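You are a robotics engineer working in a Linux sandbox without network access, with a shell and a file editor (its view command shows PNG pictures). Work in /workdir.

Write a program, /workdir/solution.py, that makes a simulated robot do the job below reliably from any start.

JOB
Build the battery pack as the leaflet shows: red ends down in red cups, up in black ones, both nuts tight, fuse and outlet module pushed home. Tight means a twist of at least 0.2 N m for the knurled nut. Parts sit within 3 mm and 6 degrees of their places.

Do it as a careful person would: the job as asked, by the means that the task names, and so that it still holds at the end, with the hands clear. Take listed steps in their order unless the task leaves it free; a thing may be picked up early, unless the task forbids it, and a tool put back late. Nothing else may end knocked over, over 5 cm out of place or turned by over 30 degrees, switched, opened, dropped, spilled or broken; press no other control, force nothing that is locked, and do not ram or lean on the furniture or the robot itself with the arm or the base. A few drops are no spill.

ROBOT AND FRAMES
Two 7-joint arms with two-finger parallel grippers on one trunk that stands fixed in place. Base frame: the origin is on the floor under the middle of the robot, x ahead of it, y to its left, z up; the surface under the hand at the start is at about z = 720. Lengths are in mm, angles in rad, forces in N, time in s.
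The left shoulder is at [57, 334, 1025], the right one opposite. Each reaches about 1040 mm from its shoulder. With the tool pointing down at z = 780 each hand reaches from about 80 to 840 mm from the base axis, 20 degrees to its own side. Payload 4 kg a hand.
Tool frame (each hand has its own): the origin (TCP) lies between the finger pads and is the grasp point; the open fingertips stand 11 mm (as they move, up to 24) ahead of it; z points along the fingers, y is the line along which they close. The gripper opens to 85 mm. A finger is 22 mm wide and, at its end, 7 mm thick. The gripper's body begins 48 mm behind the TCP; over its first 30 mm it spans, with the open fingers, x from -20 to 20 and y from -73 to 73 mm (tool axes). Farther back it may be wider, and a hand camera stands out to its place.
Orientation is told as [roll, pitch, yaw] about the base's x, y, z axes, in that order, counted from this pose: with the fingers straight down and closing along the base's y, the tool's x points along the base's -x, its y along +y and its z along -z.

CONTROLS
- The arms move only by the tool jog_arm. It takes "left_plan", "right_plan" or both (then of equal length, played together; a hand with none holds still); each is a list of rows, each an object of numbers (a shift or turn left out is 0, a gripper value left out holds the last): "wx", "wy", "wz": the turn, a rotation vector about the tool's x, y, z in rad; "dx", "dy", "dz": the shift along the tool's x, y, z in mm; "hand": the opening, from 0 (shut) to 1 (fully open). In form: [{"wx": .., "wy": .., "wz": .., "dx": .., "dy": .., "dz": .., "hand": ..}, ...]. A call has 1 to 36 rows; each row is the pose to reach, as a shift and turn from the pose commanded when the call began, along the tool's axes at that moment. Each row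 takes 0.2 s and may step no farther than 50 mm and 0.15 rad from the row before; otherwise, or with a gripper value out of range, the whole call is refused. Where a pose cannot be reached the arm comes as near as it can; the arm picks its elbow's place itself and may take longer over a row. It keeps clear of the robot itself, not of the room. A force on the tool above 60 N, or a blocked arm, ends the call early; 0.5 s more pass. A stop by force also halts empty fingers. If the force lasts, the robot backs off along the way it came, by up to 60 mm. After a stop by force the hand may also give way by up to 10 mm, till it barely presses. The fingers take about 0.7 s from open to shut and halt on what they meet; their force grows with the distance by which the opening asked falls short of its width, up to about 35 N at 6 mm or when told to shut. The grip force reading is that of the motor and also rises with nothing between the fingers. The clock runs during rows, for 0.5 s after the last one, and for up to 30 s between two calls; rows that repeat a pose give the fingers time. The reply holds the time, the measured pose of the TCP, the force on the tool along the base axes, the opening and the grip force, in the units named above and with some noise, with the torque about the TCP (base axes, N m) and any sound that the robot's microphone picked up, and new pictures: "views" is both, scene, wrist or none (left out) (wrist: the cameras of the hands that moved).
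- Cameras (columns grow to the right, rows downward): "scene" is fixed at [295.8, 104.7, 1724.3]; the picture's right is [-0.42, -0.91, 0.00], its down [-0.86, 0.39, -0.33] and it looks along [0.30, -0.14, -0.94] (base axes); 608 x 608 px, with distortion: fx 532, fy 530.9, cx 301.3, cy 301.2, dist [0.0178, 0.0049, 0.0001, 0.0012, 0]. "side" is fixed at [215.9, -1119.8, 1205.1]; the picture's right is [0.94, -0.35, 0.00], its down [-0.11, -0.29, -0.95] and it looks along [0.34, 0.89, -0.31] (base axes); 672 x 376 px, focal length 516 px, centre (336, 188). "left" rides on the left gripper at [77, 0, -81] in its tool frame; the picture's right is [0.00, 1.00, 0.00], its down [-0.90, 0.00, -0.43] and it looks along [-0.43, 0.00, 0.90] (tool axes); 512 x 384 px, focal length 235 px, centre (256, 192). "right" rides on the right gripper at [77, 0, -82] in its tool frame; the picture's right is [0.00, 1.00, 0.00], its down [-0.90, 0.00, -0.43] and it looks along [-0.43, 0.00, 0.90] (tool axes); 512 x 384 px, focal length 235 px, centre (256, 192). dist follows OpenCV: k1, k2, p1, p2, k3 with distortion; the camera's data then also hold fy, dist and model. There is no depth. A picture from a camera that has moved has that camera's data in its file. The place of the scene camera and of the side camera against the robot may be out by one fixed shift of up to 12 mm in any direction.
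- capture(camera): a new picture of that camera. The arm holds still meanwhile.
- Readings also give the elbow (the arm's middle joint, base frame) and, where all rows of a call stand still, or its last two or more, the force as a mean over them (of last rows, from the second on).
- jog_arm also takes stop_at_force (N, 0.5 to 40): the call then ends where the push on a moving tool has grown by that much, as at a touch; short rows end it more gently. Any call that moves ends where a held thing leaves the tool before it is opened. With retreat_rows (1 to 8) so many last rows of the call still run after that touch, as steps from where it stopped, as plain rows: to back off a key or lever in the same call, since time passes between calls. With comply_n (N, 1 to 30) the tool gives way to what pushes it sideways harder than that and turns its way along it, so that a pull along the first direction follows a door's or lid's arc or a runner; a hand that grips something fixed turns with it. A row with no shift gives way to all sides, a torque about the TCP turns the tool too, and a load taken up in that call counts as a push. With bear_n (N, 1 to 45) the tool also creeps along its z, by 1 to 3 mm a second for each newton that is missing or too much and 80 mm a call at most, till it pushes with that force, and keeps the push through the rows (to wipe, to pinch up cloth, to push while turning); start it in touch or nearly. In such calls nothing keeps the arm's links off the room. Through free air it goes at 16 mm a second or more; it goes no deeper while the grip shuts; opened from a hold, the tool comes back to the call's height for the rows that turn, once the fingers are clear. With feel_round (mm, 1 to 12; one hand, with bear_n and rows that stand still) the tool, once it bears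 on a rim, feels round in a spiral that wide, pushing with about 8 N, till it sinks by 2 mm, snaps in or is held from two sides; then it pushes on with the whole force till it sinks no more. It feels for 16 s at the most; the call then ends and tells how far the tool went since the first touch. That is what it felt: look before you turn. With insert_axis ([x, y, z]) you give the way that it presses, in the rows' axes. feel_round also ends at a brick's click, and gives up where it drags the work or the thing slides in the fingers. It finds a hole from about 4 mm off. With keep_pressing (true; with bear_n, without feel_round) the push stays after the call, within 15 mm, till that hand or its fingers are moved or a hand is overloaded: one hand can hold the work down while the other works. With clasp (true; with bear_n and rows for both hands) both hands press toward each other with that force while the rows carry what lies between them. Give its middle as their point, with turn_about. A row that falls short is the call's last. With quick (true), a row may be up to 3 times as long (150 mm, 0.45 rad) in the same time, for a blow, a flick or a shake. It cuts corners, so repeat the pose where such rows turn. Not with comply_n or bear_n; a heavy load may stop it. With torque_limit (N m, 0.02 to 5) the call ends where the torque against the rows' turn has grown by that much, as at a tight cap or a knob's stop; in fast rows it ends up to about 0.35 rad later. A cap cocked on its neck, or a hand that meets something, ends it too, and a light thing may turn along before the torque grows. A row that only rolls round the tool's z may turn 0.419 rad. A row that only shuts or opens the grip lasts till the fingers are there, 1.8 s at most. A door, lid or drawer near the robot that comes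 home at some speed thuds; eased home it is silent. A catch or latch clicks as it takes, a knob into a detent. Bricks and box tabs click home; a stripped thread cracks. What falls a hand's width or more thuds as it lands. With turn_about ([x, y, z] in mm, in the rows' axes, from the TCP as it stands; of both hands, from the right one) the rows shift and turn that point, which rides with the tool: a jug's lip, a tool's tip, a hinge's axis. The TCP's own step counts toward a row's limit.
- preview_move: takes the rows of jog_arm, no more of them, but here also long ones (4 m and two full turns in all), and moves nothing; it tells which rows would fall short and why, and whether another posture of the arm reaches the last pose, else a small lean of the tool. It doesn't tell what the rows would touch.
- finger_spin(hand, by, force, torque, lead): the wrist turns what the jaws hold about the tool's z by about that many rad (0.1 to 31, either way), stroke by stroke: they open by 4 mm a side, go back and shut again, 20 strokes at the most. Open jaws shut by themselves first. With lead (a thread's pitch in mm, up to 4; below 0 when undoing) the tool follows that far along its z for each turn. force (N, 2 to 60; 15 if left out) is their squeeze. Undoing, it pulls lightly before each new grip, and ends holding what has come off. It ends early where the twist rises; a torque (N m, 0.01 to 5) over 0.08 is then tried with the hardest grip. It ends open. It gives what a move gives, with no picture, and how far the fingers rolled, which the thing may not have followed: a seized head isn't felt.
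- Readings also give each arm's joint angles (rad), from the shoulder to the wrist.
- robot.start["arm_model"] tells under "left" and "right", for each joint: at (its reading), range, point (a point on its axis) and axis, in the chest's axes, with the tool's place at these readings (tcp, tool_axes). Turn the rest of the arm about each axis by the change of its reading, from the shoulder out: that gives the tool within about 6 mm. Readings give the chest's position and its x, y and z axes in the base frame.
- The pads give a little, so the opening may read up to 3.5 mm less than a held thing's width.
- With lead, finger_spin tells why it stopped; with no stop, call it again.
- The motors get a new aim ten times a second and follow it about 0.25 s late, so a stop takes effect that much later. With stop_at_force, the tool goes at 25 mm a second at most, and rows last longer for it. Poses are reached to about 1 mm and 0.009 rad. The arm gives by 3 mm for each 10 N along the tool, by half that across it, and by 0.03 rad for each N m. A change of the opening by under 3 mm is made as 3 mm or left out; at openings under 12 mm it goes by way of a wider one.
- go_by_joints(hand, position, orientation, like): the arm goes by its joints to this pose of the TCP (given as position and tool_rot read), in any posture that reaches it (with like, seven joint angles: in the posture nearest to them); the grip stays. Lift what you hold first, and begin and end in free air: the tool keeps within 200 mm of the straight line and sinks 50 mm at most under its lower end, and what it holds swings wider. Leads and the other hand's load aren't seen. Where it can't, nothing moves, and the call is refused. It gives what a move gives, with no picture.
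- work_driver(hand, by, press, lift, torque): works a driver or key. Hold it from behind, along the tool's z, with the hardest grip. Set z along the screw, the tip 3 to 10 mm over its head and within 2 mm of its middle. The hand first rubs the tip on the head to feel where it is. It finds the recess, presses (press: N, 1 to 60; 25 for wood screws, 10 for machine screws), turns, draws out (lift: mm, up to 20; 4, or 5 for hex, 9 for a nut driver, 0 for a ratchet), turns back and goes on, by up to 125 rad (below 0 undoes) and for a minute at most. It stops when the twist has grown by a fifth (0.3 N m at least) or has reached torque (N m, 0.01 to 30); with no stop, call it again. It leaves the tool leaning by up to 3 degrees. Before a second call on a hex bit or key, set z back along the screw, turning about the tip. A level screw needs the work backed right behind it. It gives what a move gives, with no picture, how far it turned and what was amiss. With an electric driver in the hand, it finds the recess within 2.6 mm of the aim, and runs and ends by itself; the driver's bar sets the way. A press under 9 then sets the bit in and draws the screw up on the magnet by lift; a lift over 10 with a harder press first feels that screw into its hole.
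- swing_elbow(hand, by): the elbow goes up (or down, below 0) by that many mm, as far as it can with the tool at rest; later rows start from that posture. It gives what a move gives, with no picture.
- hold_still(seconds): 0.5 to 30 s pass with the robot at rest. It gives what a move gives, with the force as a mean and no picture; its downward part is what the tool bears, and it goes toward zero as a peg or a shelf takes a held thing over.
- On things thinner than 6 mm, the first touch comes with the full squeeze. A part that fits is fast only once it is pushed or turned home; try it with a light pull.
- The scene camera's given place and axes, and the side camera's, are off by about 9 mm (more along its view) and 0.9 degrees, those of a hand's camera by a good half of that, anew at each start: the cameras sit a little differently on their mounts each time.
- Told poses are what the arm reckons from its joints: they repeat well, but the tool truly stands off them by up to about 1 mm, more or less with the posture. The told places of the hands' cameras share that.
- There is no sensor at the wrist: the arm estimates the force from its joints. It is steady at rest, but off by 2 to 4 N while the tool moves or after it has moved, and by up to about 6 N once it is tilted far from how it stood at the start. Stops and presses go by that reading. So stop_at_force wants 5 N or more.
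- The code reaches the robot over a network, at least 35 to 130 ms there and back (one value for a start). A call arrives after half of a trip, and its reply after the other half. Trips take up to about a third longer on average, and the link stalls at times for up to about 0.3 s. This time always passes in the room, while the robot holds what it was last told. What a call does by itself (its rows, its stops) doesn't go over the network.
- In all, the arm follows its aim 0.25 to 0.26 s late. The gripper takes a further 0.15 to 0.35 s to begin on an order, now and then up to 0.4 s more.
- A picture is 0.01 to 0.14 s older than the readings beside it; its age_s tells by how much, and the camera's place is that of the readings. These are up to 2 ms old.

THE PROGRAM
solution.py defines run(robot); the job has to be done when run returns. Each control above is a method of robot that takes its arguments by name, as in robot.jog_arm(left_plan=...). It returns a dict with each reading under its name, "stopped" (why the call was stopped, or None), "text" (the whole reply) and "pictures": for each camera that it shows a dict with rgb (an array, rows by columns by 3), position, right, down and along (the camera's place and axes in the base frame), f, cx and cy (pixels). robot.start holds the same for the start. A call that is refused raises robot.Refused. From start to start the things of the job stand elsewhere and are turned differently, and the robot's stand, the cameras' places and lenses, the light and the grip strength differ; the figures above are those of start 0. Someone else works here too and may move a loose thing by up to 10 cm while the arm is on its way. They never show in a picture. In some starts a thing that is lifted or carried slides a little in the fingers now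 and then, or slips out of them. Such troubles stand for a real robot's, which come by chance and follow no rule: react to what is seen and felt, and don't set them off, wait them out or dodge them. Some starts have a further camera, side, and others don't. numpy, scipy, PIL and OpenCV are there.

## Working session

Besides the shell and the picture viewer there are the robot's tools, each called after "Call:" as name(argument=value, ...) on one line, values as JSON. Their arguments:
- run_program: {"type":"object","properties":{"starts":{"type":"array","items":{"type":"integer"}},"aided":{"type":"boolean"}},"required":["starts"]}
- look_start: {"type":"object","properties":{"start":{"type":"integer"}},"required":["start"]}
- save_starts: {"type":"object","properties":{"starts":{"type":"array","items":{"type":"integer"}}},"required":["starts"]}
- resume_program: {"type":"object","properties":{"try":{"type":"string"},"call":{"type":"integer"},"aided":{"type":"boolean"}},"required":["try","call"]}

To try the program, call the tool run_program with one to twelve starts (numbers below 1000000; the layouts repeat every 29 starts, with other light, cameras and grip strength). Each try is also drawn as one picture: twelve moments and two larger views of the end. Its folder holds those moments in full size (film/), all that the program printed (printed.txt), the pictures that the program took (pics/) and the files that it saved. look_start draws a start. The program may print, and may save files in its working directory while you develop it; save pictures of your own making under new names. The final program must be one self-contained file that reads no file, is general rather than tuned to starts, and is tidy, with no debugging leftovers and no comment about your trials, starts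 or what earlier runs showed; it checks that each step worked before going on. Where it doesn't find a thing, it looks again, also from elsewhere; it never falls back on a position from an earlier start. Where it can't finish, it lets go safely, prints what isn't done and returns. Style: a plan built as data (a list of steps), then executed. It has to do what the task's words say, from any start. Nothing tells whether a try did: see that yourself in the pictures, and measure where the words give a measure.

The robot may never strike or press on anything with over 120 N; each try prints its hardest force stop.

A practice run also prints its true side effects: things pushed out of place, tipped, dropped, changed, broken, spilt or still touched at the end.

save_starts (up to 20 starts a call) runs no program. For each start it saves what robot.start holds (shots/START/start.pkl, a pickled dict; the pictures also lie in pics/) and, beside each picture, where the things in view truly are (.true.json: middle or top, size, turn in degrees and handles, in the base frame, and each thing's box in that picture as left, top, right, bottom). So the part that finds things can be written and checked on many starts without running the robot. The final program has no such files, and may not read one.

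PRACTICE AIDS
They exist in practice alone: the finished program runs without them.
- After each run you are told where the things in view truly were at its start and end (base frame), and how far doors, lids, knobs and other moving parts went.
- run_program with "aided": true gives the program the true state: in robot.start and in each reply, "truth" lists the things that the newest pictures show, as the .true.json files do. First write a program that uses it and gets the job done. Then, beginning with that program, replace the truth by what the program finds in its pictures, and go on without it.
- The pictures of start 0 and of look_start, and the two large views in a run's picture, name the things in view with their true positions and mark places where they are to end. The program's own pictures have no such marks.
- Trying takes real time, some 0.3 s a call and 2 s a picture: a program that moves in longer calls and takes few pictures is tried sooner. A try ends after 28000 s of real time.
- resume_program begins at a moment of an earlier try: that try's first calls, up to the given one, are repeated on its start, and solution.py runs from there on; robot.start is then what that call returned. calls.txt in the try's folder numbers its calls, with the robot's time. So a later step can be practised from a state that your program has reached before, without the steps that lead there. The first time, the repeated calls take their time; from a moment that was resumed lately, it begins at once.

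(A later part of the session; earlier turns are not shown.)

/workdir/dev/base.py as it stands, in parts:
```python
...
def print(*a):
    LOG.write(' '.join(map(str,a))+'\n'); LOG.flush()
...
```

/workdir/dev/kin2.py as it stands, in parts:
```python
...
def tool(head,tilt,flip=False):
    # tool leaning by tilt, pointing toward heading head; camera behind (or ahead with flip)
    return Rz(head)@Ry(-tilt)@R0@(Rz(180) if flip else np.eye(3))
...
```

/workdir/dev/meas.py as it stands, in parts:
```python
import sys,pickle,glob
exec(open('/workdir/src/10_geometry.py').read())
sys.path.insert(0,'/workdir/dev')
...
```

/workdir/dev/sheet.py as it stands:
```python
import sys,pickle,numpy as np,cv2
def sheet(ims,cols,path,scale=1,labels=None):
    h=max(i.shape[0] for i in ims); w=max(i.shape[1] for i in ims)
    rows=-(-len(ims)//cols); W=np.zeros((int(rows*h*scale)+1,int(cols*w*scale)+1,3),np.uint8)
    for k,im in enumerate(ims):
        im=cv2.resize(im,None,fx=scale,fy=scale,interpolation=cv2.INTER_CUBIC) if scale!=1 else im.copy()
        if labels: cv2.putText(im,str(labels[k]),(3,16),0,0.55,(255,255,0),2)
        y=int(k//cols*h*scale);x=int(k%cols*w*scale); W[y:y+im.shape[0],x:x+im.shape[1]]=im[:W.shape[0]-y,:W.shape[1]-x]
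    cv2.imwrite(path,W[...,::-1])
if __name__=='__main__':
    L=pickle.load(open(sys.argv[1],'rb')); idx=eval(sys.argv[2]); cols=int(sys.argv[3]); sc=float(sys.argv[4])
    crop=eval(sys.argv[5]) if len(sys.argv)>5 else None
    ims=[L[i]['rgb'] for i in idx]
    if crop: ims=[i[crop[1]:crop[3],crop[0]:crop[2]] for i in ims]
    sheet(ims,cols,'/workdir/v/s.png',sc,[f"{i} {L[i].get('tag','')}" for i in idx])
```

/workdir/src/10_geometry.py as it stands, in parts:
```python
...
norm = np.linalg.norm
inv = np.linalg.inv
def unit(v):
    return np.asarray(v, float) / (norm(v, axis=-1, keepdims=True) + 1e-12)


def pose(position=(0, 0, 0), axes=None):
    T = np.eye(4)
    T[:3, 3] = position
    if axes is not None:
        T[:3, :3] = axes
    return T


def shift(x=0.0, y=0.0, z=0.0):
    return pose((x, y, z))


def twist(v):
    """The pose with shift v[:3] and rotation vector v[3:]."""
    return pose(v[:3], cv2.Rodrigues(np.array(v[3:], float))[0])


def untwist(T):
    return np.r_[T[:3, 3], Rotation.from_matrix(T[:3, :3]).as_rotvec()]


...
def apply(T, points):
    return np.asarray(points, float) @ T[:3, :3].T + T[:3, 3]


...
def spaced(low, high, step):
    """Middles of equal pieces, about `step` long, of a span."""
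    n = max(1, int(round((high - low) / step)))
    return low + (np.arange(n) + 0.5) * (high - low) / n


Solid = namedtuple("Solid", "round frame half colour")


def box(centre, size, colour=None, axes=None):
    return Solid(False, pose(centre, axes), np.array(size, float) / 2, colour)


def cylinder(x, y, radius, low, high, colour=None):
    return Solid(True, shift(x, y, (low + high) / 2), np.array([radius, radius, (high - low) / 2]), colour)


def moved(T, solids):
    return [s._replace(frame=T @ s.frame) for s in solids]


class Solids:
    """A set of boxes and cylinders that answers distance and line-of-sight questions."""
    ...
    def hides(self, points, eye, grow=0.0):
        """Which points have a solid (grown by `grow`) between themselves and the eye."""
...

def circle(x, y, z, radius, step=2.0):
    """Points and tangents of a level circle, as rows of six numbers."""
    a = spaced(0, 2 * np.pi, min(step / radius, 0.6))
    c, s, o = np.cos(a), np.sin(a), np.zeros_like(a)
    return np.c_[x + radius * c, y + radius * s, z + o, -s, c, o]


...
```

View /workdir/v/s.png

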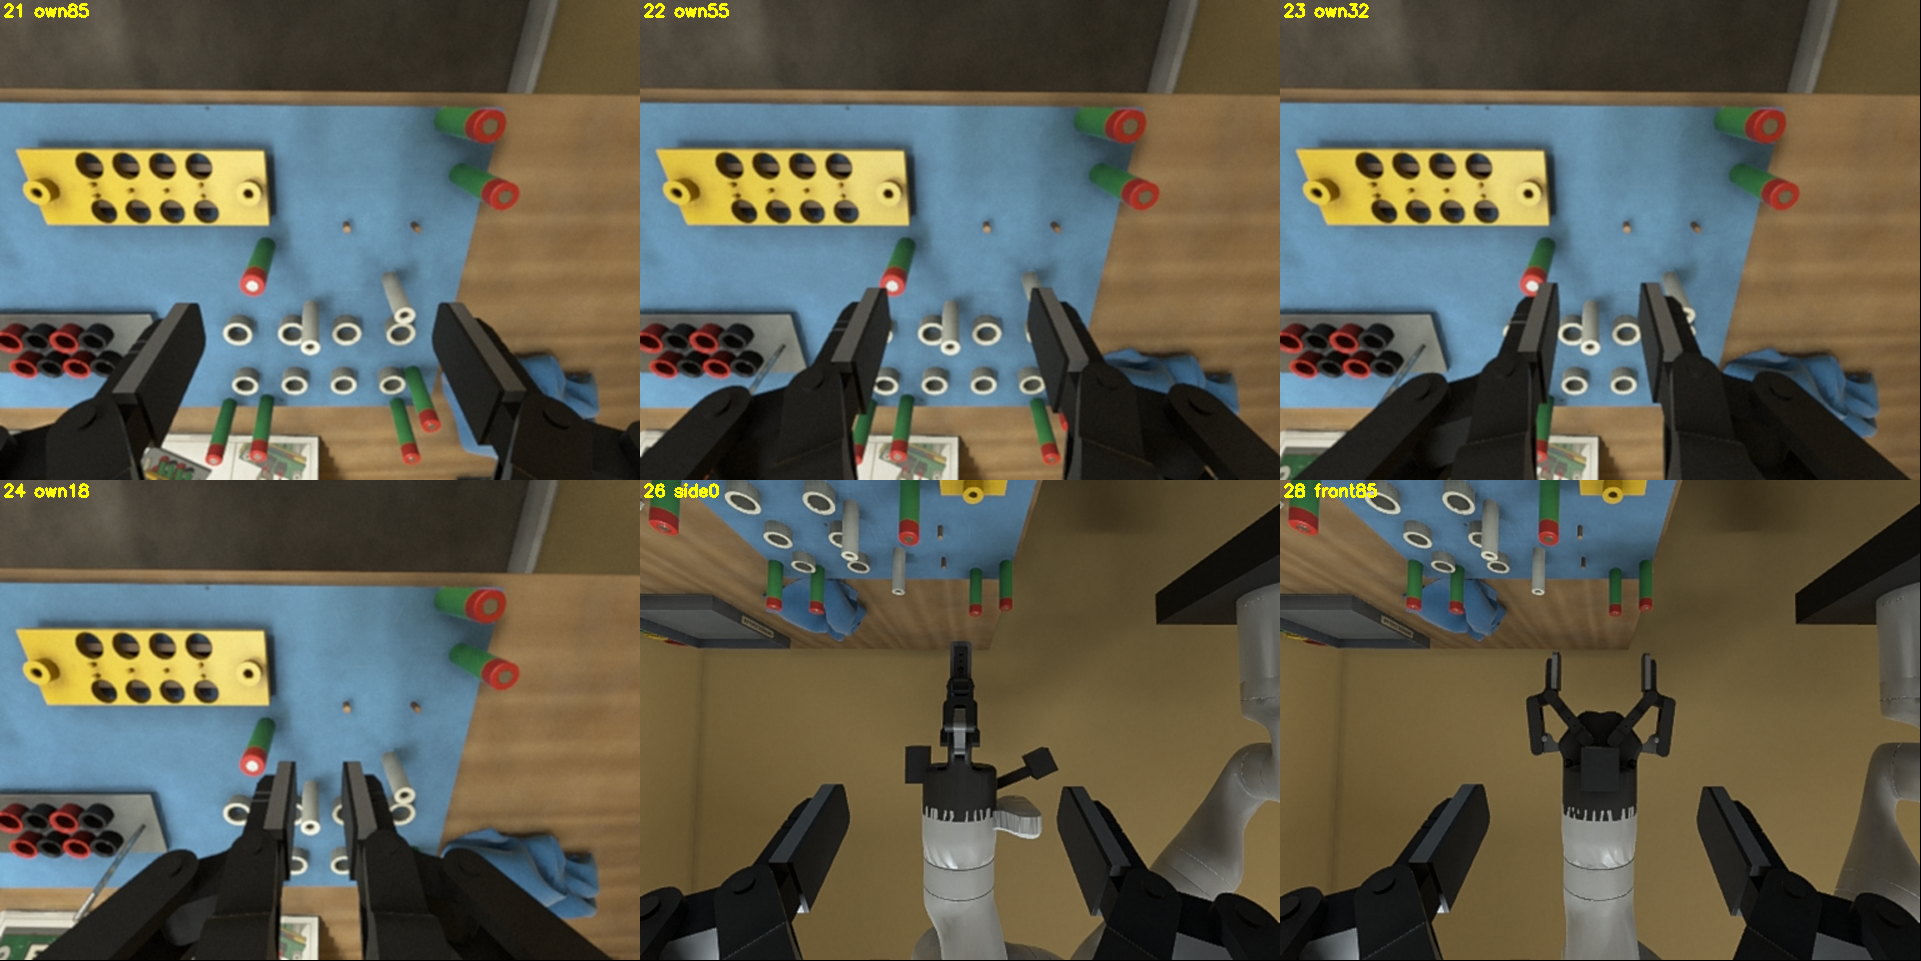

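```bash
cd /workdir; python3 - <<'E'
s=open('src/10_geometry.py').read()
i=s.index('def circle(')
s=s[:i]+'''def circle(radius, z=0.0, step=2.0):
    """Rows of point, tangent and inward direction round a level circle."""
    a = spaced(0, 2 * np.pi, min(step / radius, 0.6))
    c, s, o = np.cos(a), np.sin(a), np.zeros_like(a)
    return np.c_[radius * c, radius * s, z + o, -s, c, o, -c, -s, o]


def line(a, b, inward, step=2.0):
    """Rows of point, tangent and inward direction along a line."""
    a, b = np.array(a, float), np.array(b, float)
    length = norm(b - a)
    trim = min(1.0, length / 4)
    t = spaced(trim, length - trim, max(step, length / 40))[:, None]
    return np.c_[a + t * unit(b - a), 0 * t + unit(b - a), 0 * t + unit(inward)]


def carried(T, rows):
    """Rows of a point and some directions, moved by T."""
    out = (rows.reshape(-1, 3) @ T[:3, :3].T).reshape(rows.shape)
    out[:, :3] += T[:3, 3]
    return out


def solid_edges(solid):
    """The edges of a solid, one array of rows for each."""
    h = solid.half
    if solid.round:
        edges = [circle(h[0], z) for z in (-h[2], h[2])]
        for rows in edges:
            rows[:, 6:] = unit(-rows[:, :3] / h ** 2)
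    else:
        corners = [np.array(c) for c in itertools.product((-1, 1), repeat=3)]
        edges = [line(a * h, b * h, -a - b) for a, b in itertools.combinations(corners, 2) if (a != b).sum() == 1]
    return [carried(solid.frame, rows) for rows in edges]


def solid_flanks(solid, eye):
    """The two straight outlines that a cylinder shows to an eye."""
    x, y, _ = (eye - solid.frame[:3, 3]) @ solid.frame[:3, :3]
    radius, _, half = solid.half
    if np.hypot(x, y) < 1.05 * radius:
        return []
    turns = np.arctan2(y, x) + np.array([-1, 1]) * np.arccos(radius / np.hypot(x, y))
    feet = radius * np.c_[np.cos(turns), np.sin(turns), [0, 0]]
    return [carried(solid.frame, line(foot - half * Z, foot + half * Z, -foot)) for foot in feet]


def solid_skin(solid, step):
    """Rows of point and outward normal, spread over the surface of a solid."""
    h, rows = solid.half, []
    if solid.round:
        ring = circle(h[0], 0, step)[:, :3]
        rows += [np.c_[ring + z * Z, ring / h[0]] for z in spaced(-h[2], h[2], step)]
        disc = np.vstack([circle(r, 0, step)[:, :3] for r in spaced(0, h[0], step)])
        rows += [np.c_[disc + side * h[2] * Z, 0 * disc + side * Z] for side in (-1, 1)]
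    else:
        for k, side in itertools.product(range(3), (-1, 1)):
            points = grid(*([side * h[k]] if i == k else spaced(-h[i], h[i], step) for i in range(3)))
            rows.append(np.c_[points, 0 * points + side * np.eye(3)[k]])
    return carried(solid.frame, np.vstack(rows))


def solid_hull(solid, step):
    """Points on the surface of a solid, its edges and corners among them."""
    spans = [np.linspace(-h, h, int(np.ceil(2 * h / step)) + 1) for h in solid.half]
    if solid.round:
        ring = circle(solid.half[0], 0, step)[:, :3]
        points = np.vstack([ring + z * Z for z in spans[2]] + [ring / 2 + z * Z for z in spans[2][[0, -1]]])
    else:
        points = grid(*spans)
        points = points[(np.abs(points) > solid.half - 1e-6).any(1)]
    return apply(solid.frame, points)
'''
s=s.replace('''Solid = namedtuple(''','''def grid(*spans):
    """Every combination of one value from each span, as rows."""
    return np.stack(np.meshgrid(*spans, indexing="ij"), -1).reshape(-1, len(spans)).astype(float)


def ramp(value, low, high):
    """0 at `low`, 1 at `high`, and level beyond them."""
    return np.clip((value - low) / (high - low), 0, 1)


Solid = namedtuple(''')
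s=s.replace('''def box(centre, size, colour=None, axes=None):
    return Solid(False, pose(centre, axes), np.array(size, float) / 2, colour)
''','''def box(x, y, length, width, low, high, colour=None):
    return Solid(False, shift(x, y, (low + high) / 2), np.array([length, width, high - low]) / 2, colour)
''')
open('src/10_geometry.py','w').write(s)
E
cat > src/20_shapes.py <<'E'


# ---------------------------------------------------------------------------
# Shapes. Each has its origin under its middle, and lies as it does in the
# finished pack, whose long axis is y.
# ---------------------------------------------------------------------------

COLOURS = (None, "mat", "wood", "blue", "red", "green", "yellow", "orange", "white", "grey", "black")
TABLE_HEIGHT = 720.0
MAT_THICKNESS = 12.0


def bore(x, y, z, radius, colour):
    """The rim of a round hole, or of a spot, in a level face of the given colour."""
    return carried(shift(x, y), circle(radius, z) * np.repeat([1, 1, -1], 3)), colour


def slot(x, y, z, length, width, colour):
    """The rim of an oblong hole in a level face of the given colour."""
    corners = [np.array([i * length / 2, j * width / 2, 0]) for i, j in ((1, 1), (-1, 1), (-1, -1), (1, -1))]
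    rows = [line(corners[i - 1], corners[i], corners[i - 1] + corners[i]) for i in range(4)]
    return carried(shift(x, y, z), np.vstack(rows)), colour


class Shape:
    """Solids and face marks, with the samples by which the cameras know them."""

    def __init__(self, name, solids, marks=(), step=3.0):
        self.name, self.solids = name, solids
        self.body = Solids(solids)
        low, high = (self.body.centres - self.body.extent).min(0), (self.body.centres + self.body.extent).max(0)
        self.middle, self.radius = (low + high) / 2, norm(high - low) / 2
        self.edges = [(rows, s.colour) for s in solids for rows in solid_edges(s)] + list(marks)
        skins = [solid_skin(s, step) for s in solids]
        skin = np.vstack(skins)
        colour = np.concatenate([np.full(len(rows), COLOURS.index(s.colour)) for rows, s in zip(skins, solids)])
        bare = self.body.distance(skin[:, :3] + 0.5 * skin[:, 3:]) > 0.2
        self.skin, self.skin_colour = skin[bare & (colour > 0)], colour[bare & (colour > 0)]
        self.hull = np.vstack([solid_hull(s, step) for s in solids])

    def outline(self, eye):
        """Edge samples as seen from an eye: their rows, their colours and the edge that each lies on."""
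        edges = self.edges + [(rows, s.colour) for s in self.solids if s.round for rows in solid_flanks(s, eye)]
        counts = [len(rows) for rows, _ in edges]
        colours = np.repeat([COLOURS.index(colour) for _, colour in edges], counts)
        return np.vstack([rows for rows, _ in edges]), colours, np.repeat(np.arange(len(edges)), counts)


RINGS = [(x, y) for x in (45, 120) for y in (172, 227, 282, 337)]
MAT = Shape(
    "mat",
    [box(0, 0, 340, 790, 0, 12, "mat")]
    + [cylinder(x, y, 13.5, 12, 24, "white") for x, y in RINGS]
    + [cylinder(-105, -145, 8, 12, 26, "white")]
    + [cylinder(-75, y, 2.5, 12, 27) for y in (272, 332)],
    [bore(x, y, 24, 9.5, "white") for x, y in RINGS],
    step=8,
)

CUPS = [(x, y, colour) for y, colour in ((40.5, "black"), (13.5, "red"), (-13.5, "black"), (-40.5, "red"))
        for x in (18, -18)]
RODS = (78, -78)
ROD_TOP = 114.0
BASE = Shape(
    "base",
    [box(0, 0, 80, 190, 0, 10, "grey")]
    + [cylinder(x, y, 12.5, 10, 22.5, colour) for x, y, colour in CUPS]
    + [cylinder(0, y, 3, 10, ROD_TOP) for y in RODS],
    [bore(x, y, 22.5, 9.5, colour) for x, y, colour in CUPS],
    step=5,
)
CELL = Shape(
    "cell",
    [cylinder(0, 0, 9, 0, 52, "green"), cylinder(0, 0, 9, 52, 65, "red")],
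    [bore(0, 0, 65, 4.5, "red")],
)
SLEEVE = Shape("sleeve", [cylinder(0, 0, 8, 0, 55, "white")], [bore(0, 0, z, 3.5, "white") for z in (0, 55)])
PINS = {"red": [(x, 40.5) for x in (-4.5, 4.5)], "blue": [(0, y) for y in (-13.5, 13.5)],
        "black": [(x, -40.5) for x in (-4.5, 4.5)]}
HOLDER = Shape(
    "holder",
    [box(0, 0, 59, 180, 0, 10, "yellow")] + [cylinder(0, y, 9, 10, 20, "yellow") for y in RODS],
    [bore(x, y, 10, 10, "yellow") for x, y, _ in CUPS] + [bore(0, y, 20, 3.5, "yellow") for y in RODS],
    step=5,
)
RED_LINK, BLACK_LINK = (
    Shape(colour + " link", [box(0, 0, 56, 24, 0, 10, colour)], [bore(x, 0, 10, 2.2, colour) for x in (-4.5, 4.5)])
    for colour in ("red", "black")
)
BLUE_LINK = Shape(
    "blue link", [box(0, 0, 56, 51, 0, 10, "blue")], [bore(0, y, 10, 2.2, "blue") for y in (-13.5, 13.5)], step=4
)
FUSE_SOCKET, OUTLET_SOCKET = (0, 27, 24), (0, -18, 18)
BOARD = Shape(
    "board",
    [box(0, 0, 57, 180, 0, 5.5, "green"), box(0, 27, 24, 26, 5.5, 24, "black"), box(0, -18, 36, 44, 5.5, 18, "black")],
    [bore(0, y, 5.5, 3.5, "green") for y in RODS],
    step=5,
)
NUT = Shape("nut", [cylinder(0, 0, 13, 0, 15, "grey")], [bore(0, 0, z, 3.2, "grey") for z in (0, 15)])
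FUSE = Shape("fuse", [box(0, 0, 16, 20, 0, 14, "orange"), cylinder(0, 0, 2.5, -12, 0, "grey")], step=2)
OUTLET = Shape(
    "outlet",
    [box(0, 0, 32, 34, 0, 20, "white")] + [cylinder(x, y, 1.5, -8, 0) for x in (-8, 8) for y in (-10, 10)],
    [slot(x, 0, 20, 5, 13, "white") for x in (-4, 4)],
)


def fingertip(opening):
    """How far the fingertips stand ahead of the TCP."""
    return np.sqrt(57.5 ** 2 - (opening / 2 - 5.7) ** 2) - 33.1


def pads(opening):
    tip = fingertip(opening)
    return [box(0, side * (opening / 2 + 3.75), 22, 7.5, tip - 37.5, tip, "black") for side in (-1, 1)]


def gripper(opening):
    """The solids of a hand, in its tool frame."""
    tip, half = fingertip(opening), opening / 2
    backs = [(18, 5, 13, 5, 22), (20, 5, 19, 22, 36), (28, 1, 32, 36, 58)]
    fingers = [box(0, side * (half + (inner + outer) / 2), wide, outer - inner, tip - last, tip - first)
               for wide, inner, outer, first, last in backs for side in (-1, 1)]
    return pads(opening) + fingers + [
        box(0, 0, 40, opening + 30, tip - 70, tip - 46),
        box(0, 0, 40, 124 + opening / 4, -95, tip - 58),
        cylinder(0, 0, 40, -200, -72),
        box(-42, 0, 26, 42, -132, -82),
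        box(83, 0, 40, 34, -118, -80),
        box(62, 0, 50, 90, -178, -112),
    ]
E
cat > src/30_vision.py <<'E'


# ---------------------------------------------------------------------------
# Vision. Shapes are laid over the pictures of the hand cameras and moved
# until their edges and colours agree with them.
# ---------------------------------------------------------------------------

MAT_COLOUR = np.array([0.43, 0.58, 0.69], np.float32)


def sample(image, pixels, method=cv2.INTER_LINEAR):
    """Image values at an array of (column, row) pairs; 0 outside the image."""
    flat = np.asarray(pixels, np.float32).reshape(-1, 2)
    padded = np.full((-(-max(len(flat), 1) // 1024) * 1024, 2), -9, np.float32)
    padded[:len(flat)] = flat
    values = cv2.remap(image, padded.reshape(-1, 1024, 2), None, method)
    return values.reshape((-1,) + image.shape[2:])[:len(flat)].reshape(pixels.shape[:-1] + image.shape[2:])


def balanced(rgb):
    """A picture scaled so that the mat has its standard colour."""
    image = rgb.astype(np.float32) / 255
    hue, saturation, value = cv2.split(cv2.cvtColor(image[::3, ::3], cv2.COLOR_RGB2HSV))
    mat = (hue > 188) & (hue < 222) & (saturation > 0.2) & (value > 0.25)
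    if mat.sum() < 200:
        return image
    red, green, blue = np.median(image[::3, ::3][mat], axis=0)
    return image * (MAT_COLOUR / np.array([red, green, blue if blue < 0.98 else max(blue, 1.19 * green)], np.float32))


def colour_maps(image):
    """For each of COLOURS, how well each pixel agrees with it."""
    hue, saturation, value = cv2.split(cv2.cvtColor(cv2.GaussianBlur(image, (0, 0), 0.5), cv2.COLOR_RGB2HSV))

    def tint(middle, width, soft, pale, rich):
        off = np.abs((hue - middle + 180) % 360 - 180)
        return ramp(off, width + soft, width) * ramp(saturation, pale, rich) * ramp(value, 0.06, 0.12)

    plain = ramp(saturation, 0.30, 0.20)
    maps = {
        None: np.full_like(hue, 0.6),
        "mat": tint(205, 9, 7, 0.17, 0.27),
        "wood": tint(32, 10, 8, 0.2, 0.3) * ramp(saturation, 0.66, 0.58),
        "blue": tint(231, 12, 6, 0.15, 0.25),
        "red": tint(358, 11, 6, 0.15, 0.3),
        "green": tint(128, 30, 20, 0.15, 0.3),
        "yellow": tint(50, 8, 6, 0.3, 0.42),
        "orange": tint(21, 7, 5, 0.48, 0.6),
        "white": plain * ramp(value, 0.3, 0.45),
        "grey": plain * ramp(value, 0.1, 0.2),
        "black": ramp(saturation * value, 0.12, 0.07) * ramp(value, 0.62, 0.48),
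    }
    return np.vstack([maps[colour] for colour in COLOURS]).astype(np.float32)


class Thing:
    """Something with a pose that pictures can correct: a part, a camera on its mount, the error of a view."""

    def __init__(self, shape=None, place=None):
        self.shape, self.pose = shape, np.eye(4) if place is None else place

    @property
    def middle(self):
        return apply(self.pose, self.shape.middle)

    @property
    def solids(self):
        return moved(self.pose, self.shape.solids)


class View:
    """One picture of a hand camera, with the pose of the tool and the opening at that moment."""

    def __init__(self, picture, mount, tool, opening):
        self.mount, self.tool, self.opening, self.error = mount, tool, opening, Thing()
        self.focal, self.centre = picture["f"], np.array([picture["cx"], picture["cy"]]) - 0.5
        image = balanced(picture["rgb"])
        self.size = np.array(image.shape[1::-1])
        self.colours = colour_maps(image)
        smooth = cv2.GaussianBlur(image, (0, 0), 0.6)
        across, down = (cv2.Scharr(smooth, cv2.CV_32F, *order, scale=1 / 32) for order in ((1, 0), (0, 1)))
        self.tensor = np.dstack([np.einsum("ijk,ijk->ij", a, b)
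                                 for a, b in ((across, across), (across, down), (down, down))])
        self.faint = max(0.025, 3 * float(np.sqrt(np.median(self.tensor[::4, ::4, 0]))))
        self.cover_hand()

    @property
    def frame(self):
        return self.tool @ self.error.pose @ self.mount.pose

    def pixels(self, local):
        return local[..., :2] / np.maximum(local[..., 2:], 5) * self.focal + self.centre

    def project(self, points):
        return self.pixels(apply(inv(self.frame), points))

    def cover_hand(self):
        """Marks the pixels that the hand's own fingers and the picture's border leave free."""
        self.free = np.zeros(self.size[::-1], np.uint8)
        self.free[3:-3, 3:-3] = 1
        for solid in gripper(self.opening)[:10]:
            local = apply(inv(self.mount.pose), solid_hull(solid, 200))
            cv2.fillConvexPoly(self.free, cv2.convexHull(self.pixels(local).round().astype(np.int32)), 0)
        self.free = cv2.erode(self.free, np.ones((5, 5), np.uint8))

    def shows(self, pixels):
        return sample(self.free, pixels, cv2.INTER_NEAREST) > 0

    def colour(self, pixels, colours):
        """How well the pixels agree with the colours; these are indices that broadcast against them."""
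        lookup = np.clip(pixels, 0, self.size - 1)
        lookup[..., 1] += colours * self.size[1]
        return sample(self.colours, lookup)

    def contrast(self, pixels, normals, method=cv2.INTER_LINEAR):
        """The strength of the edges that cross the given normals at the pixels."""
        xx, xy, yy = np.moveaxis(sample(self.tensor, pixels, method), -1, 0)
        a, b = normals[:, :1], normals[:, 1:]
        return np.maximum(a * a * xx + 2 * a * b * xy + b * b * yy, 0) / np.sqrt(np.maximum(xx + yy, 1e-6))


class Trace:
    """What one view should show of one thing: its visible edge samples and surface samples."""

    def __init__(self, view, thing, others=None, carried_along=False, most=450):
        self.view, self.thing, self.carried_along = view, thing, carried_along
        shape, place = thing.shape, self.place()
        eye = apply(inv(place), view.frame[:3, 3])

        def visible(points):
            world = apply(place, points)
            seen = view.shows(view.project(world)) if shape.name != "pads" else np.ones(len(points), bool)
            seen[seen] = ~shape.body.hides(points[seen], eye, -0.12)
            if others is not None:
                seen[seen] = ~others.hides(world[seen], view.frame[:3, 3], -0.12)
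            return np.flatnonzero(seen)

        rows, colours, edges = shape.outline(eye)
        keep = visible(rows[:, :3])
        keep = keep[np.linspace(0, len(keep) - 1, min(len(keep), most)).astype(int)]
        self.rows, self.row_colour, self.edge = rows[keep], colours[keep], edges[keep]
        facing = (unit(eye - shape.skin[:, :3]) * shape.skin[:, 3:]).sum(1)
        front = np.flatnonzero(facing > 0.2)
        keep = front[visible(shape.skin[front, :3])]
        self.share = facing[keep].sum() / max(facing[front].sum(), 1e-6)
        keep = keep[np.linspace(0, len(keep) - 1, min(len(keep), most // 3)).astype(int)]
        self.skin, self.skin_colour, self.facing = shape.skin[keep, :3], shape.skin_colour[keep], facing[keep]
        self.scale = view.focal / norm(eye - shape.middle)
        self.weight = self.share * min(self.scale, 1.5) ** 2

    def place(self):
        """The thing's pose in the base frame. One that the hand carries along has its pose in the tool frame."""
        return self.view.tool @ self.view.error.pose @ self.thing.pose if self.carried_along else self.thing.pose

    def laid(self):
        """The edge samples in the camera's frame, their pixels, and their normals there, which point inward."""
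        rows = carried(inv(self.view.frame) @ self.place(), self.rows)
        pixels = self.view.pixels(rows[:, :3])
        along, inward = (self.view.pixels(rows[:, :3] + 0.1 * rows[:, i:i + 3]) - pixels for i in (3, 6))
        normals = unit(along[:, ::-1] * [1, -1])
        return rows[:, :3], pixels, normals * np.where((normals * inward).sum(1) < 0, -1, 1)[:, None]

    def support(self, pixels, normals, contrast):
        """How much the picture speaks for the edges at the pixels (samples by trials)."""
        inside = self.view.colour(pixels + 1.4 * normals[:, None], self.row_colour[:, None])
        return contrast / (contrast + 2 * self.view.faint) * (0.25 + 0.75 * inside)

    def rate(self, motions):
        """A score for each of some motions of the thing, given as 4 x 4 matrices in the base frame."""
        into = inv(self.view.frame) @ motions @ self.place()

        def pixels(points):
            return self.view.pixels(np.einsum("mij,nj->nmi", into[:, :3, :3], points, optimize=True) + into[:, :3, 3])

        normals, edge = self.laid()[2], pixels(self.rows[:, :3])
        edges = self.support(edge, normals, self.view.contrast(edge, normals)).sum(0) / max(len(self.rows), 1)
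        colours = self.facing @ self.view.colour(pixels(self.skin), self.skin_colour[:, None])
        return edges + 0.5 * colours / max(self.facing.sum(), 1e-6)

    def match(self, reach):
        """For each sample: its point, the gradient of its distance from the picture's edge, that distance, a weight."""
        local, pixels, normals = self.laid()
        steps = np.arange(-reach - 1, reach + 1.1, 0.5)
        across = pixels[:, None] + steps[:, None] * normals[:, None]
        contrast = self.view.contrast(across, normals, cv2.INTER_CUBIC)
        inner = contrast[:, 2:-2]
        peaks = (inner >= contrast[:, 1:-3]) & (inner > contrast[:, 3:-1])
        support = peaks * self.support(across[:, 2:-2], normals, inner)
        best = (support * np.exp(-0.7 * (steps[2:-2] / reach) ** 2)).argmax(1)
        each = np.arange(len(best))
        before, top, after = (contrast[each, best + i] for i in (0, 2, 4))
        found = steps[best + 2] + np.clip(0.5 * (before - after) / np.minimum(before - 2 * top + after, -1e-6), -1, 1)
        depth = local[:, 2:]
        gradient = np.c_[normals, -(normals * local[:, :2] / depth).sum(1)] * self.view.focal / depth
        points, directions = np.hsplit(carried(self.view.frame, np.c_[local, gradient]), 2)
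        return points, directions, -found, support[each, best] ** 2

    def agreement(self):
        """The shares of the edges and of the colours that the picture bears out."""
        _, _, distance, weight = self.match(1.5)
        edges = (ramp(weight, 0.01, 0.12) * np.exp(-0.5 * (distance / 0.9) ** 2)).sum() / max(len(weight), 1)
        colours = self.view.colour(self.view.project(apply(self.place(), self.skin)), self.skin_colour)
        return np.array([edges, self.facing @ colours / max(self.facing.sum(), 1e-6)])


class Freedom:
    """Lets a fit move a thing: `spread` is how far it may be off, in mm and degrees, in the axes of `frame`."""

    def __init__(self, thing, frame, spread):
        self.thing, self.frame, self.start = thing, frame, thing.pose
        self.spread = np.array(spread, float) * np.repeat([1, np.pi / 180], 3) + 1e-9

    def state(self):
        return untwist(inv(self.frame) @ self.thing.pose @ inv(self.start) @ self.frame) / self.spread

    def step(self, by):
        self.thing.pose = self.frame @ twist((self.state() + by) * self.spread) @ inv(self.frame) @ self.start

    def lever(self, trace):
        """The frame (in the base frame) in which it moves the trace's samples against the picture, and the sense."""
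        view = trace.view
        if self.thing is trace.thing:
            return (view.tool @ view.error.pose @ self.frame if trace.carried_along else self.frame), 1
        if self.thing is view.mount or (self.thing is view.error and not trace.carried_along):
            return view.tool @ self.frame, -1
        return None


def adjust(traces, freedoms, reaches):
    """Moves what is free until the traces' edges lie on those of the pictures, seeking ever nearer by."""
    size = 6 * len(freedoms)
    for reach in reaches:
        terms = []
        for trace in traces:
            points, directions, distance, weight = trace.match(reach)
            columns, slopes = [], []
            for i, freedom in enumerate(freedoms):
                lever = freedom.lever(trace)
                if lever is not None:
                    point, direction = np.hsplit(carried(inv(lever[0]), np.c_[points, directions]), 2)
                    slopes.append(lever[1] * np.c_[direction, np.cross(point, direction)] * freedom.spread)
                    columns += range(6 * i, 6 * i + 6)
            if columns:
                terms.append((columns, np.hstack(slopes), distance, weight))
        state, step = np.concatenate([freedom.state() for freedom in freedoms]), np.zeros(size)
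        for tolerance in (reach / 2, reach / 3, reach / 4):
            matrix, vector = np.eye(size), state.copy()
            for columns, slope, distance, weight in terms:
                trust = 2 * weight / (1 + ((distance + slope @ step[columns]) / tolerance) ** 2)
                matrix[np.ix_(columns, columns)] += slope.T @ (slope * trust[:, None])
                vector[columns] += slope.T @ (trust * distance)
            step = -np.linalg.solve(matrix, vector)
        for freedom, by in zip(freedoms, step.reshape(-1, 6)):
            freedom.step(by)


def motions(frame, *spans):
    """Motions for every combination of shifts (mm) and turns (degrees) in the axes of a frame."""
    rows = grid(*spans)
    local = np.tile(np.eye(4), (len(rows), 1, 1))
    local[:, :3, :3], local[:, :3, 3] = Rotation.from_rotvec(rows[:, 3:], degrees=True).as_matrix(), rows[:, :3]
    return frame @ local @ inv(frame)


def either_way(far, step):
    return np.arange(-int(far / step), int(far / step) + 1) * float(step)


def agreement(traces):
    """Edge and colour agreement over some traces, the nearer and fuller ones counting more."""
    weights = np.array([trace.weight for trace in traces])
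    return weights @ np.array([trace.agreement() for trace in traces]).reshape(-1, 2) / max(weights.sum(), 1e-6)
E
cat > dev/lib.py <<'E'
import sys,pickle,glob,json,time
sys.path.insert(0,'/workdir/dev')
from sheet import sheet
exec(compile(''.join(open(f).read() for f in sorted(glob.glob('/workdir/src/*.py'))),'/workdir/dev/all.py','exec'))
open('/workdir/dev/all.py','w').write(''.join(open(f).read() for f in sorted(glob.glob('/workdir/src/*.py'))))
np.set_printoptions(precision=2,suppress=True,linewidth=220)
R0=np.diag([-1.,1,-1])
def toolpose(rd,h): return pose(rd[h+'_position'],Rotation.from_euler('xyz',rd[h+'_tool_rot']).as_matrix()@R0)
def campose(p): return pose(p['position'],Rotation.from_matrix(np.c_[p['right'],p['down'],p['along']]).as_matrix())
def load(run,tags=None):
    L=[p for p in pickle.load(open(f'/workdir/runs/{run}/log.pkl','rb')) if p['cam'] in('left','right') and (tags is None or p['tag'] in tags)]
    M={}; V=[]
    for p in L:
        h=p['cam']; t=toolpose(p['read'],h)
        if h not in M: M[h]=Thing(None,inv(t)@campose(p)); M[h].told=M[h].pose
        v=View(p,M[h],campose(p)@inv(M[h].told),p['read'][h+'_opening']); v.rgb=p['rgb']; v.hand=h; v.tag=p['tag']; V.append(v)
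    return V,M
def truth(s):
    out=[]
    for c in('scene','side','left','right'):
        for t in json.load(open(f'/workdir/shots/{s}/pics/000_{c}.true.json'))['things']:
            if not any(t['centre']==o['centre'] for o in out): out.append(t)
    return out
def draw(view,traces,scale=2,crop=False,mask=False,pad=20):
    im=cv2.resize(view.rgb,None,fx=scale,fy=scale,interpolation=cv2.INTER_CUBIC); U=[]
    if mask: m=cv2.resize(view.free,None,fx=scale,fy=scale,interpolation=cv2.INTER_NEAREST); im[cv2.Canny(m*255,50,100)>0]=(0,255,255)
    for t in traces:
        if t.view is not view: continue
        u=(t.laid()[1]+.5)*scale-.5; U.append(u)
        for q in u:
            x,y=int(round(q[0])),int(round(q[1]))
            if x>0 and y>0: im[y:y+1+(scale>2),x:x+1+(scale>2)]=(255,0,255)
    if crop and U and len(np.vstack(U)):
        u=np.vstack(U); lo=np.maximum(u.min(0)-pad,0).astype(int); hi=(u.max(0)+pad).astype(int); im=im[lo[1]:hi[1],lo[0]:hi[0]]
    return im
E
cat > dev/t1.py <<'E'
from lib import *
def PADS(w):
    sh=Shape('pads',pads(w)); tip=fingertip(w); h=w/2; E=[]
    for s in(-1,1):
        E+=[line((-11,s*h,tip-30),(-11,s*h,tip),(1,s,0),1),line((-11,s*h,tip),(11,s*h,tip),(0,s,-1),1),line((11,s*h,tip),(11,s*(h+7.5),tip),(-1,0,-1),.5),line((11,s*(h+7.5),tip-9),(11,s*(h+7.5),tip),(-1,-s,0),1)]
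    sh.edges=[(e,'black') for e in E]; return sh
def fit_fingers(V,m):
    T=[Trace(v,Thing(PADS(v.opening)),carried_along=True) for v in V if v.mount is m]
    mo=motions(np.eye(4),either_way(14,1),either_way(14,1),either_way(14,2),[0],[0],[0])
    t=T[0]; sc=t.rate(t.view.tool@mo@inv(t.view.tool)); m.pose=inv(mo[sc.argmax()])@m.pose
    adjust(T,[Freedom(m,m.pose,[5,5,5,.6,.6,.6])],[4,3,2,2]); return T
if __name__=='__main__':
    ims=[]
    for s in(0,2,8,16):
        t0=time.time(); V,M=load(f'006_start{s}'); t1=time.time()
        for h,m in M.items():
            T=fit_fingers(V,m); print(s,h,untwist(inv(m.told)@m.pose)*[1,1,1,57.3,57.3,57.3],agreement(T))
            T[0].view.cover_hand(); ims.append(draw(T[0].view,T,2,mask=True)[380:])
        print(t1-t0,time.time()-t1)
    sheet(ims,2,'/workdir/v/s.png')
E
cd dev; python3 t1.py
```

```text
0 right [ 2.54 11.31 -6.09  2.83  0.39  0.  ] [0.69 0.9 ]
0 left [-1.73  2.82 -9.74  3.38 -0.37  0.16] [0.7  0.91]
0.34760427474975586 0.5126950740814209
2 right [ 2.53 -5.17  5.42 -0.42 -0.33  0.1 ] [0.67 0.76]
2 left [-0.22 -7.59  4.61 -0.36  0.14  0.07] [0.63 0.78]
0.2589294910430908 0.467083215713501
8 right [ 1.95  4.08  2.32 -0.06 -0.37 -0.01] [0.69 0.9 ]
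8 left [ -0.94   3.44 -15.15   3.25   0.7   -0.17] [0.69 0.91]
0.2495872974395752 0.4046440124511719
16 right [-0.66  2.34 -4.88  0.4   0.28  0.05] [0.71 0.92]
16 left [ -2.77   2.55 -14.52   0.16   0.02   0.25] [0.66 0.85]
0.24536895751953125 0.4543449878692627
```

View /workdir/v/s.png

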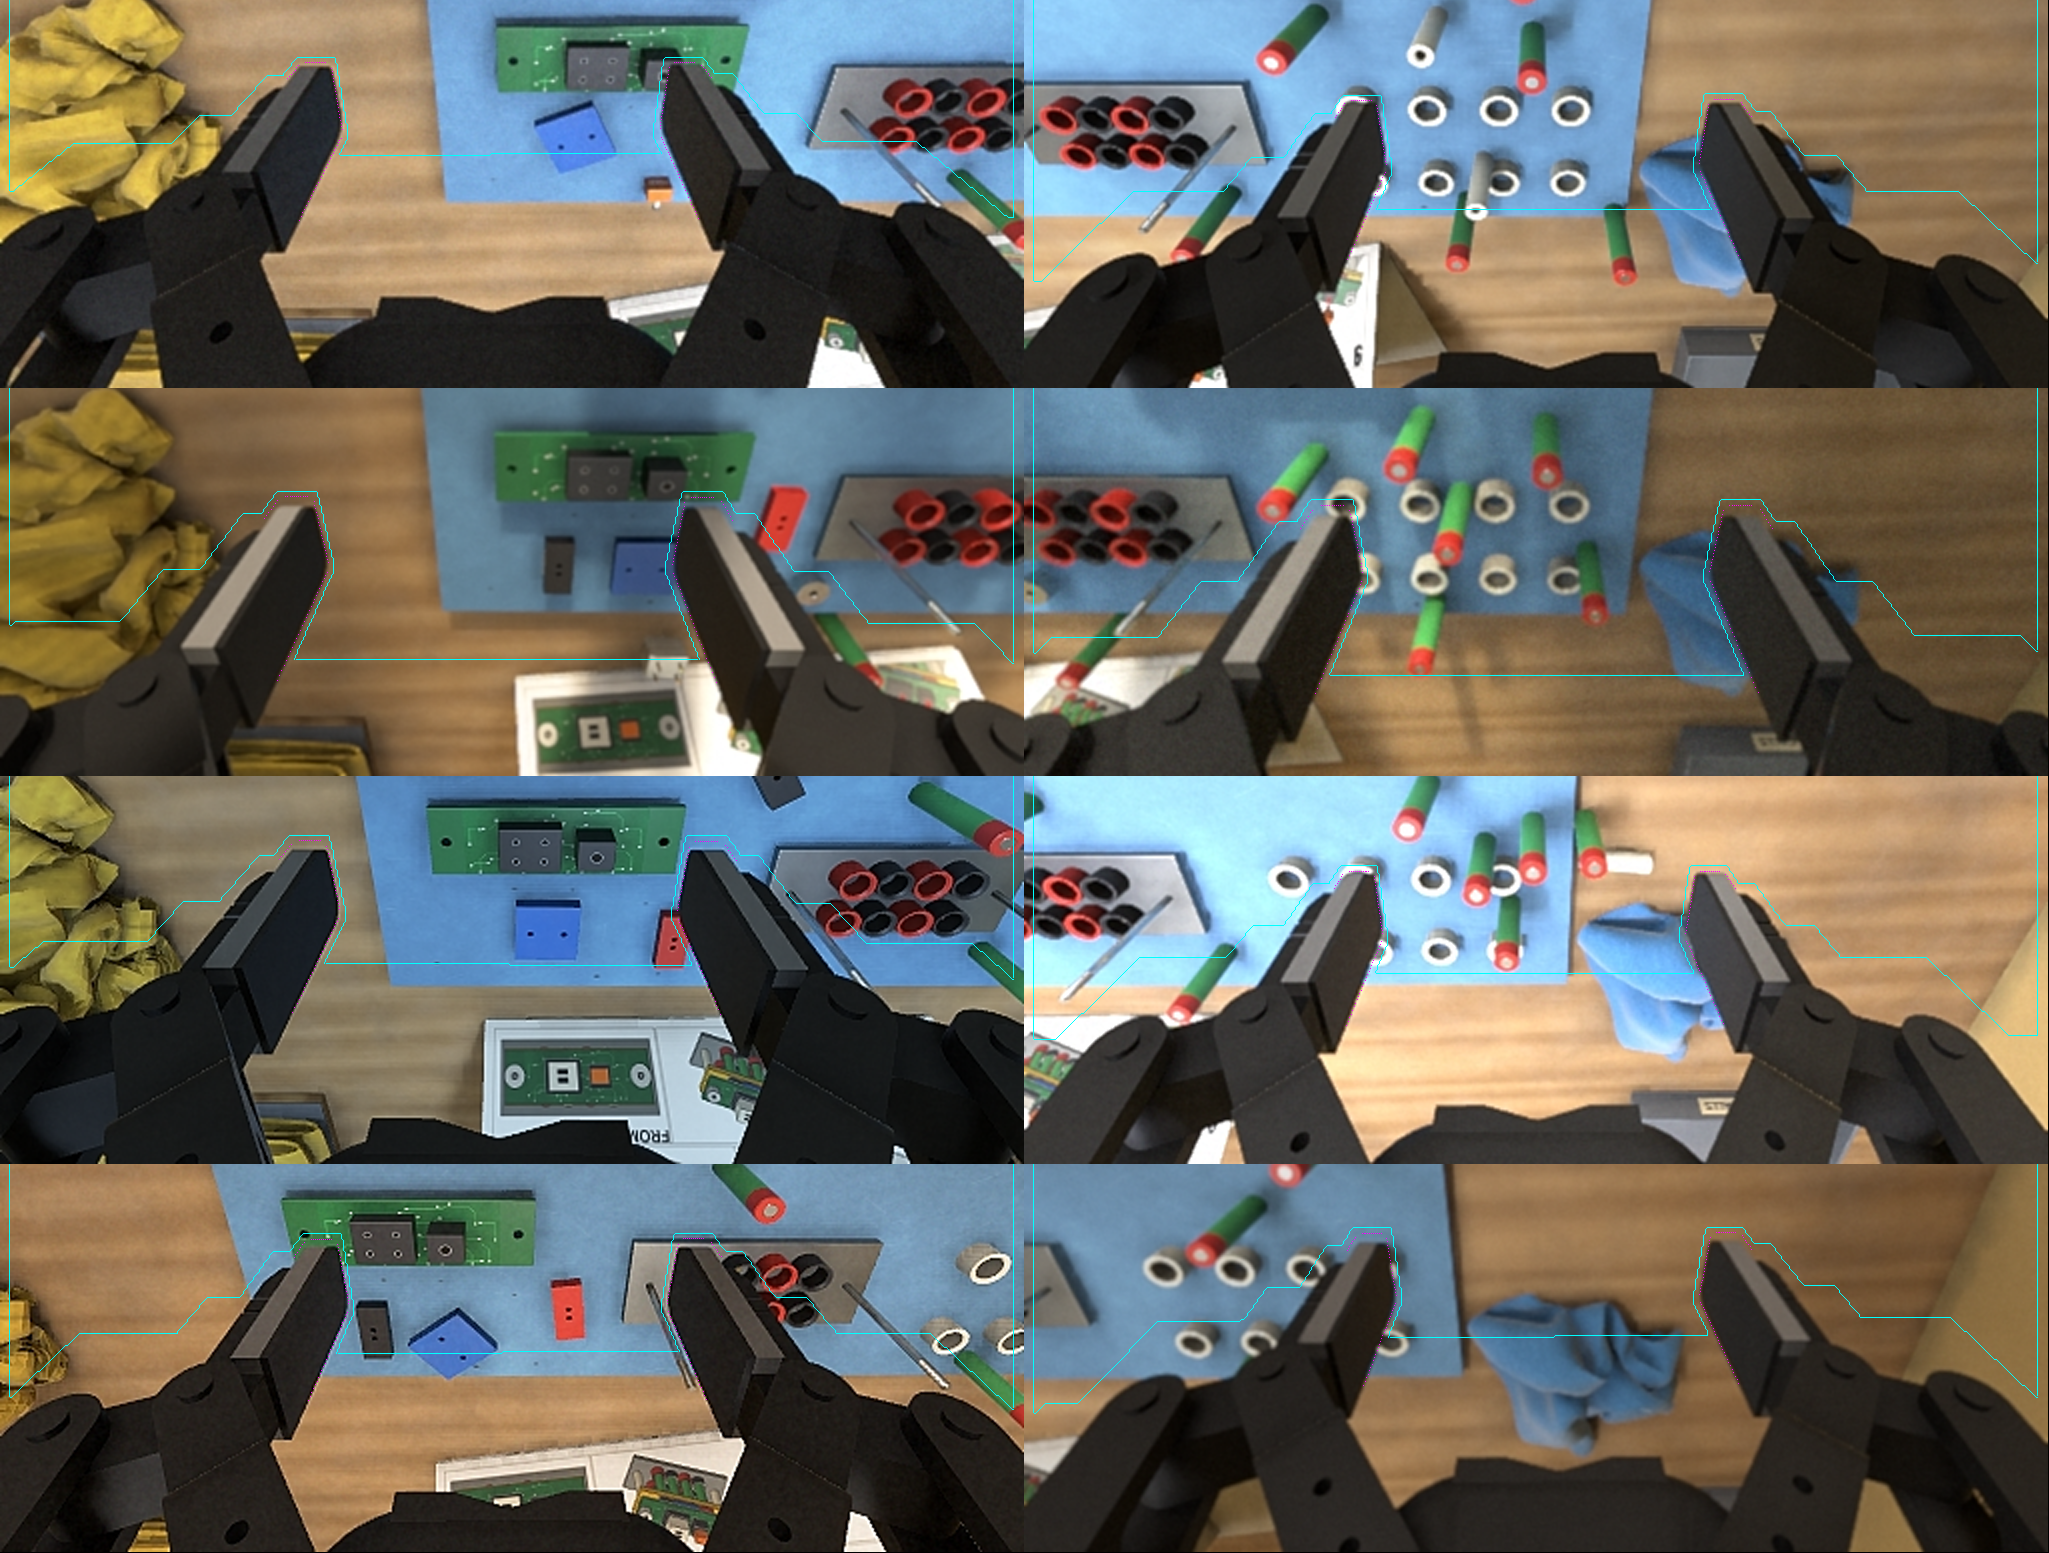

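```bash
cd /workdir/dev; cat > sift.py <<'E'
from lib import *
from scipy.optimize import least_squares
def feats(v):
    g=cv2.cvtColor(v.rgb,cv2.COLOR_RGB2GRAY); g=cv2.resize(g,None,fx=2,fy=2,interpolation=cv2.INTER_CUBIC)
    k,d=cv2.SIFT_create(contrastThreshold=0.015,enable_precise_upscale=True).detectAndCompute(g,None); uv=(np.array([x.pt for x in k])+.5)/2-.5
    ok=~((uv[:,1]>205)&((np.abs(uv[:,0]-256)>60)|(uv[:,1]>330))); return uv[ok],d[ok]
def sift(L):
    F=[feats(v) for v in L]; M=[]
    for i,j in itertools.combinations(range(len(L)),2):
        for a,b in cv2.BFMatcher().knnMatch(F[i][1],F[j][1],k=2):
            if a.distance<.75*b.distance: M.append((i,j,*F[i][0][a.queryIdx],*F[j][0][a.trainIdx]))
    M=np.array(M); I=M[:,0].astype(int); J=M[:,1].astype(int); ci=np.array([v.hand=='right' for v in L])*1; k=np.array([1,1,1,.002,.002,.002])
    def res(x):
        T=np.array([v.tool@v.mount.told@twist(x[6*c:6*c+6]*k) for v,c in zip(L,ci)])
        def ray(I,uv): return unit(np.einsum('nij,nj->ni',T[I,:3,:3],np.c_[(uv-L[0].centre)/L[0].focal,np.ones(len(I))]))
        a,b=ray(I,M[:,2:4]),ray(J,M[:,4:6]); n=np.cross(a,b); d=T[J,:3,3]-T[I,:3,3]
        return (d*unit(n)).sum(1)/np.maximum((np.cross(d,b)*n).sum(1)/(n*n).sum(1),100)*235/1.4
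    x=np.zeros(12); keep=np.abs(res(x))<18
    for sc in(4,2,1,.5,.3): x=least_squares(lambda x:np.r_[res(x)[keep],x/5*.1],x,loss='cauchy',f_scale=sc).x
    return {'left':twist(x[:6]*k),'right':twist(x[6:]*k)}
C={}
for d in sorted(glob.glob('../runs/00[346]_*'))+['../runs/005_start1']:
    run=d.split('/')[-1]; V,M=load(run); C[run]=sift(V[:21]); print(run,*[untwist(C[run][h])*[1,1,1,57.3,57.3,57.3] for h in('left','right')])
pickle.dump(C,open('sift.pkl','wb'))
E
python3 sift.py
cat > t2.py <<'E'
from lib import *
C=pickle.load(open('sift.pkl','rb')); V,M=load('006_start3')
for h in M: M[h].pose=M[h].told@C['006_start3'][h]
def ortho(V,z,x0,x1,y0,y1,res):
    P=grid(np.arange(x1,x0,-res),np.arange(y1,y0,-res),[z]); A=[]
    for v in V:
        v.cover_hand(); u=v.project(P); c=sample(v.rgb.astype(np.float32),u,cv2.INTER_CUBIC); c[~v.shows(u)]=np.nan; A.append(c)
    return np.nan_to_num(np.nanmedian(A,0)).clip(0,255).astype(np.uint8).reshape(len(np.arange(x1,x0,-res)),-1,3)
ims=[]
for z in(732,744):
    im=ortho(V,z,460,860,-560,300,.5)
    for x in range(500,860,50): im[int((860-x)*2),::4]=(255,0,0); cv2.putText(im,str(x),(0,int((860-x)*2)),0,.5,(255,255,0),1)
    for y in range(-550,300,50): im[::4,int((300-y)*2)]=(255,0,0); cv2.putText(im,str(y),(int((300-y)*2),12),0,.5,(255,255,0),1)
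    ims.append(im)
sheet(ims,1,'/workdir/v/s.png')
E
python3 t2.py 2>/dev/null
```

```text
003_start0 [116.33   2.12  44.03  -0.59  -1.02   1.26] [107.78   7.28 -12.19  -0.01   0.54   0.73]
004_start1 [-1.13 -0.44  8.61 -0.02  0.68 -0.3 ] [ 0.85 -1.73 -2.33  0.37  0.06 -0.46]
004_start10 [-2.61 -1.34 -7.55 -0.28  0.09  0.34] [ 0.42 -0.09  0.57 -0.13 -0.02  0.51]
004_start21 [-6.73  2.15 -9.97 -0.29  0.08 -0.09] [ 0.67  0.71  4.2   0.13 -0.09  0.  ]
004_start6 [ 1.76 -1.92 -7.12  0.02  0.75  0.27] [-3.1  -2.08 -6.5   0.12  0.03 -0.12]
006_start0 [-0.74 -2.28 -6.77 -0.06 -0.12 -0.08] [ 2.9   4.41 -6.12 -0.61  0.02  0.38]
006_start1 [-0.48 -0.78  8.82 -0.05  0.59  0.13] [ 3.43 -2.29 -2.42  0.36 -0.3  -0.42]
006_start13 [ 1.13 -4.46 13.74 -0.6  -0.08 -0.02] [ 0.59 -0.97  7.17  0.03 -0.08  0.33]
006_start14 [  0.91  -2.05 -10.84  -0.21  -0.59  -0.28] [ 0.53 -2.82  4.99 -0.22  0.18  0.13]
006_start16 [ -1.46   2.05 -13.41   0.19  -0.22   0.42] [-0.02  3.31 -5.51  0.37  0.51 -0.02]
006_start17 [  3.2   -0.16 -17.86  -0.08   0.34  -0.26] [ 4.74 -5.04 -3.11 -0.29 -0.32 -0.1 ]
006_start2 [-1.15 -6.93  3.37 -0.14  0.26  0.26] [ 4.56 -4.54  3.19 -0.2  -0.57  0.22]
006_start21 [ -5.73   6.98 -13.24   0.08  -0.09  -0.58] [ 2.7   1.35  2.45  0.11 -0.43  0.03]
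006_start3 [-1.13 -0.16 -1.64  0.28  0.01 -0.48] [-2.14 -0.97 -1.93 -0.39  0.41 -0.27]
006_start4 [ 1.11  4.76 -2.32  0.56  0.14  0.33] [ 1.1   2.03 -1.03  0.25  0.05  0.24]
006_start8 [  1.61   0.12 -15.66   0.09   0.    -0.42] [ 1.74  4.53  2.63 -0.26 -0.48  0.03]
006_start9 [ 3.06  7.35 -6.21  0.04  0.09 -0.11] [ 0.78 -4.5   1.32 -0.21  0.19  0.41]
005_start1 [-0.46 -1.89  9.23 -0.37  0.55 -0.2 ] [ 2.75 -1.5  -1.6   0.38 -0.19 -0.32]
```

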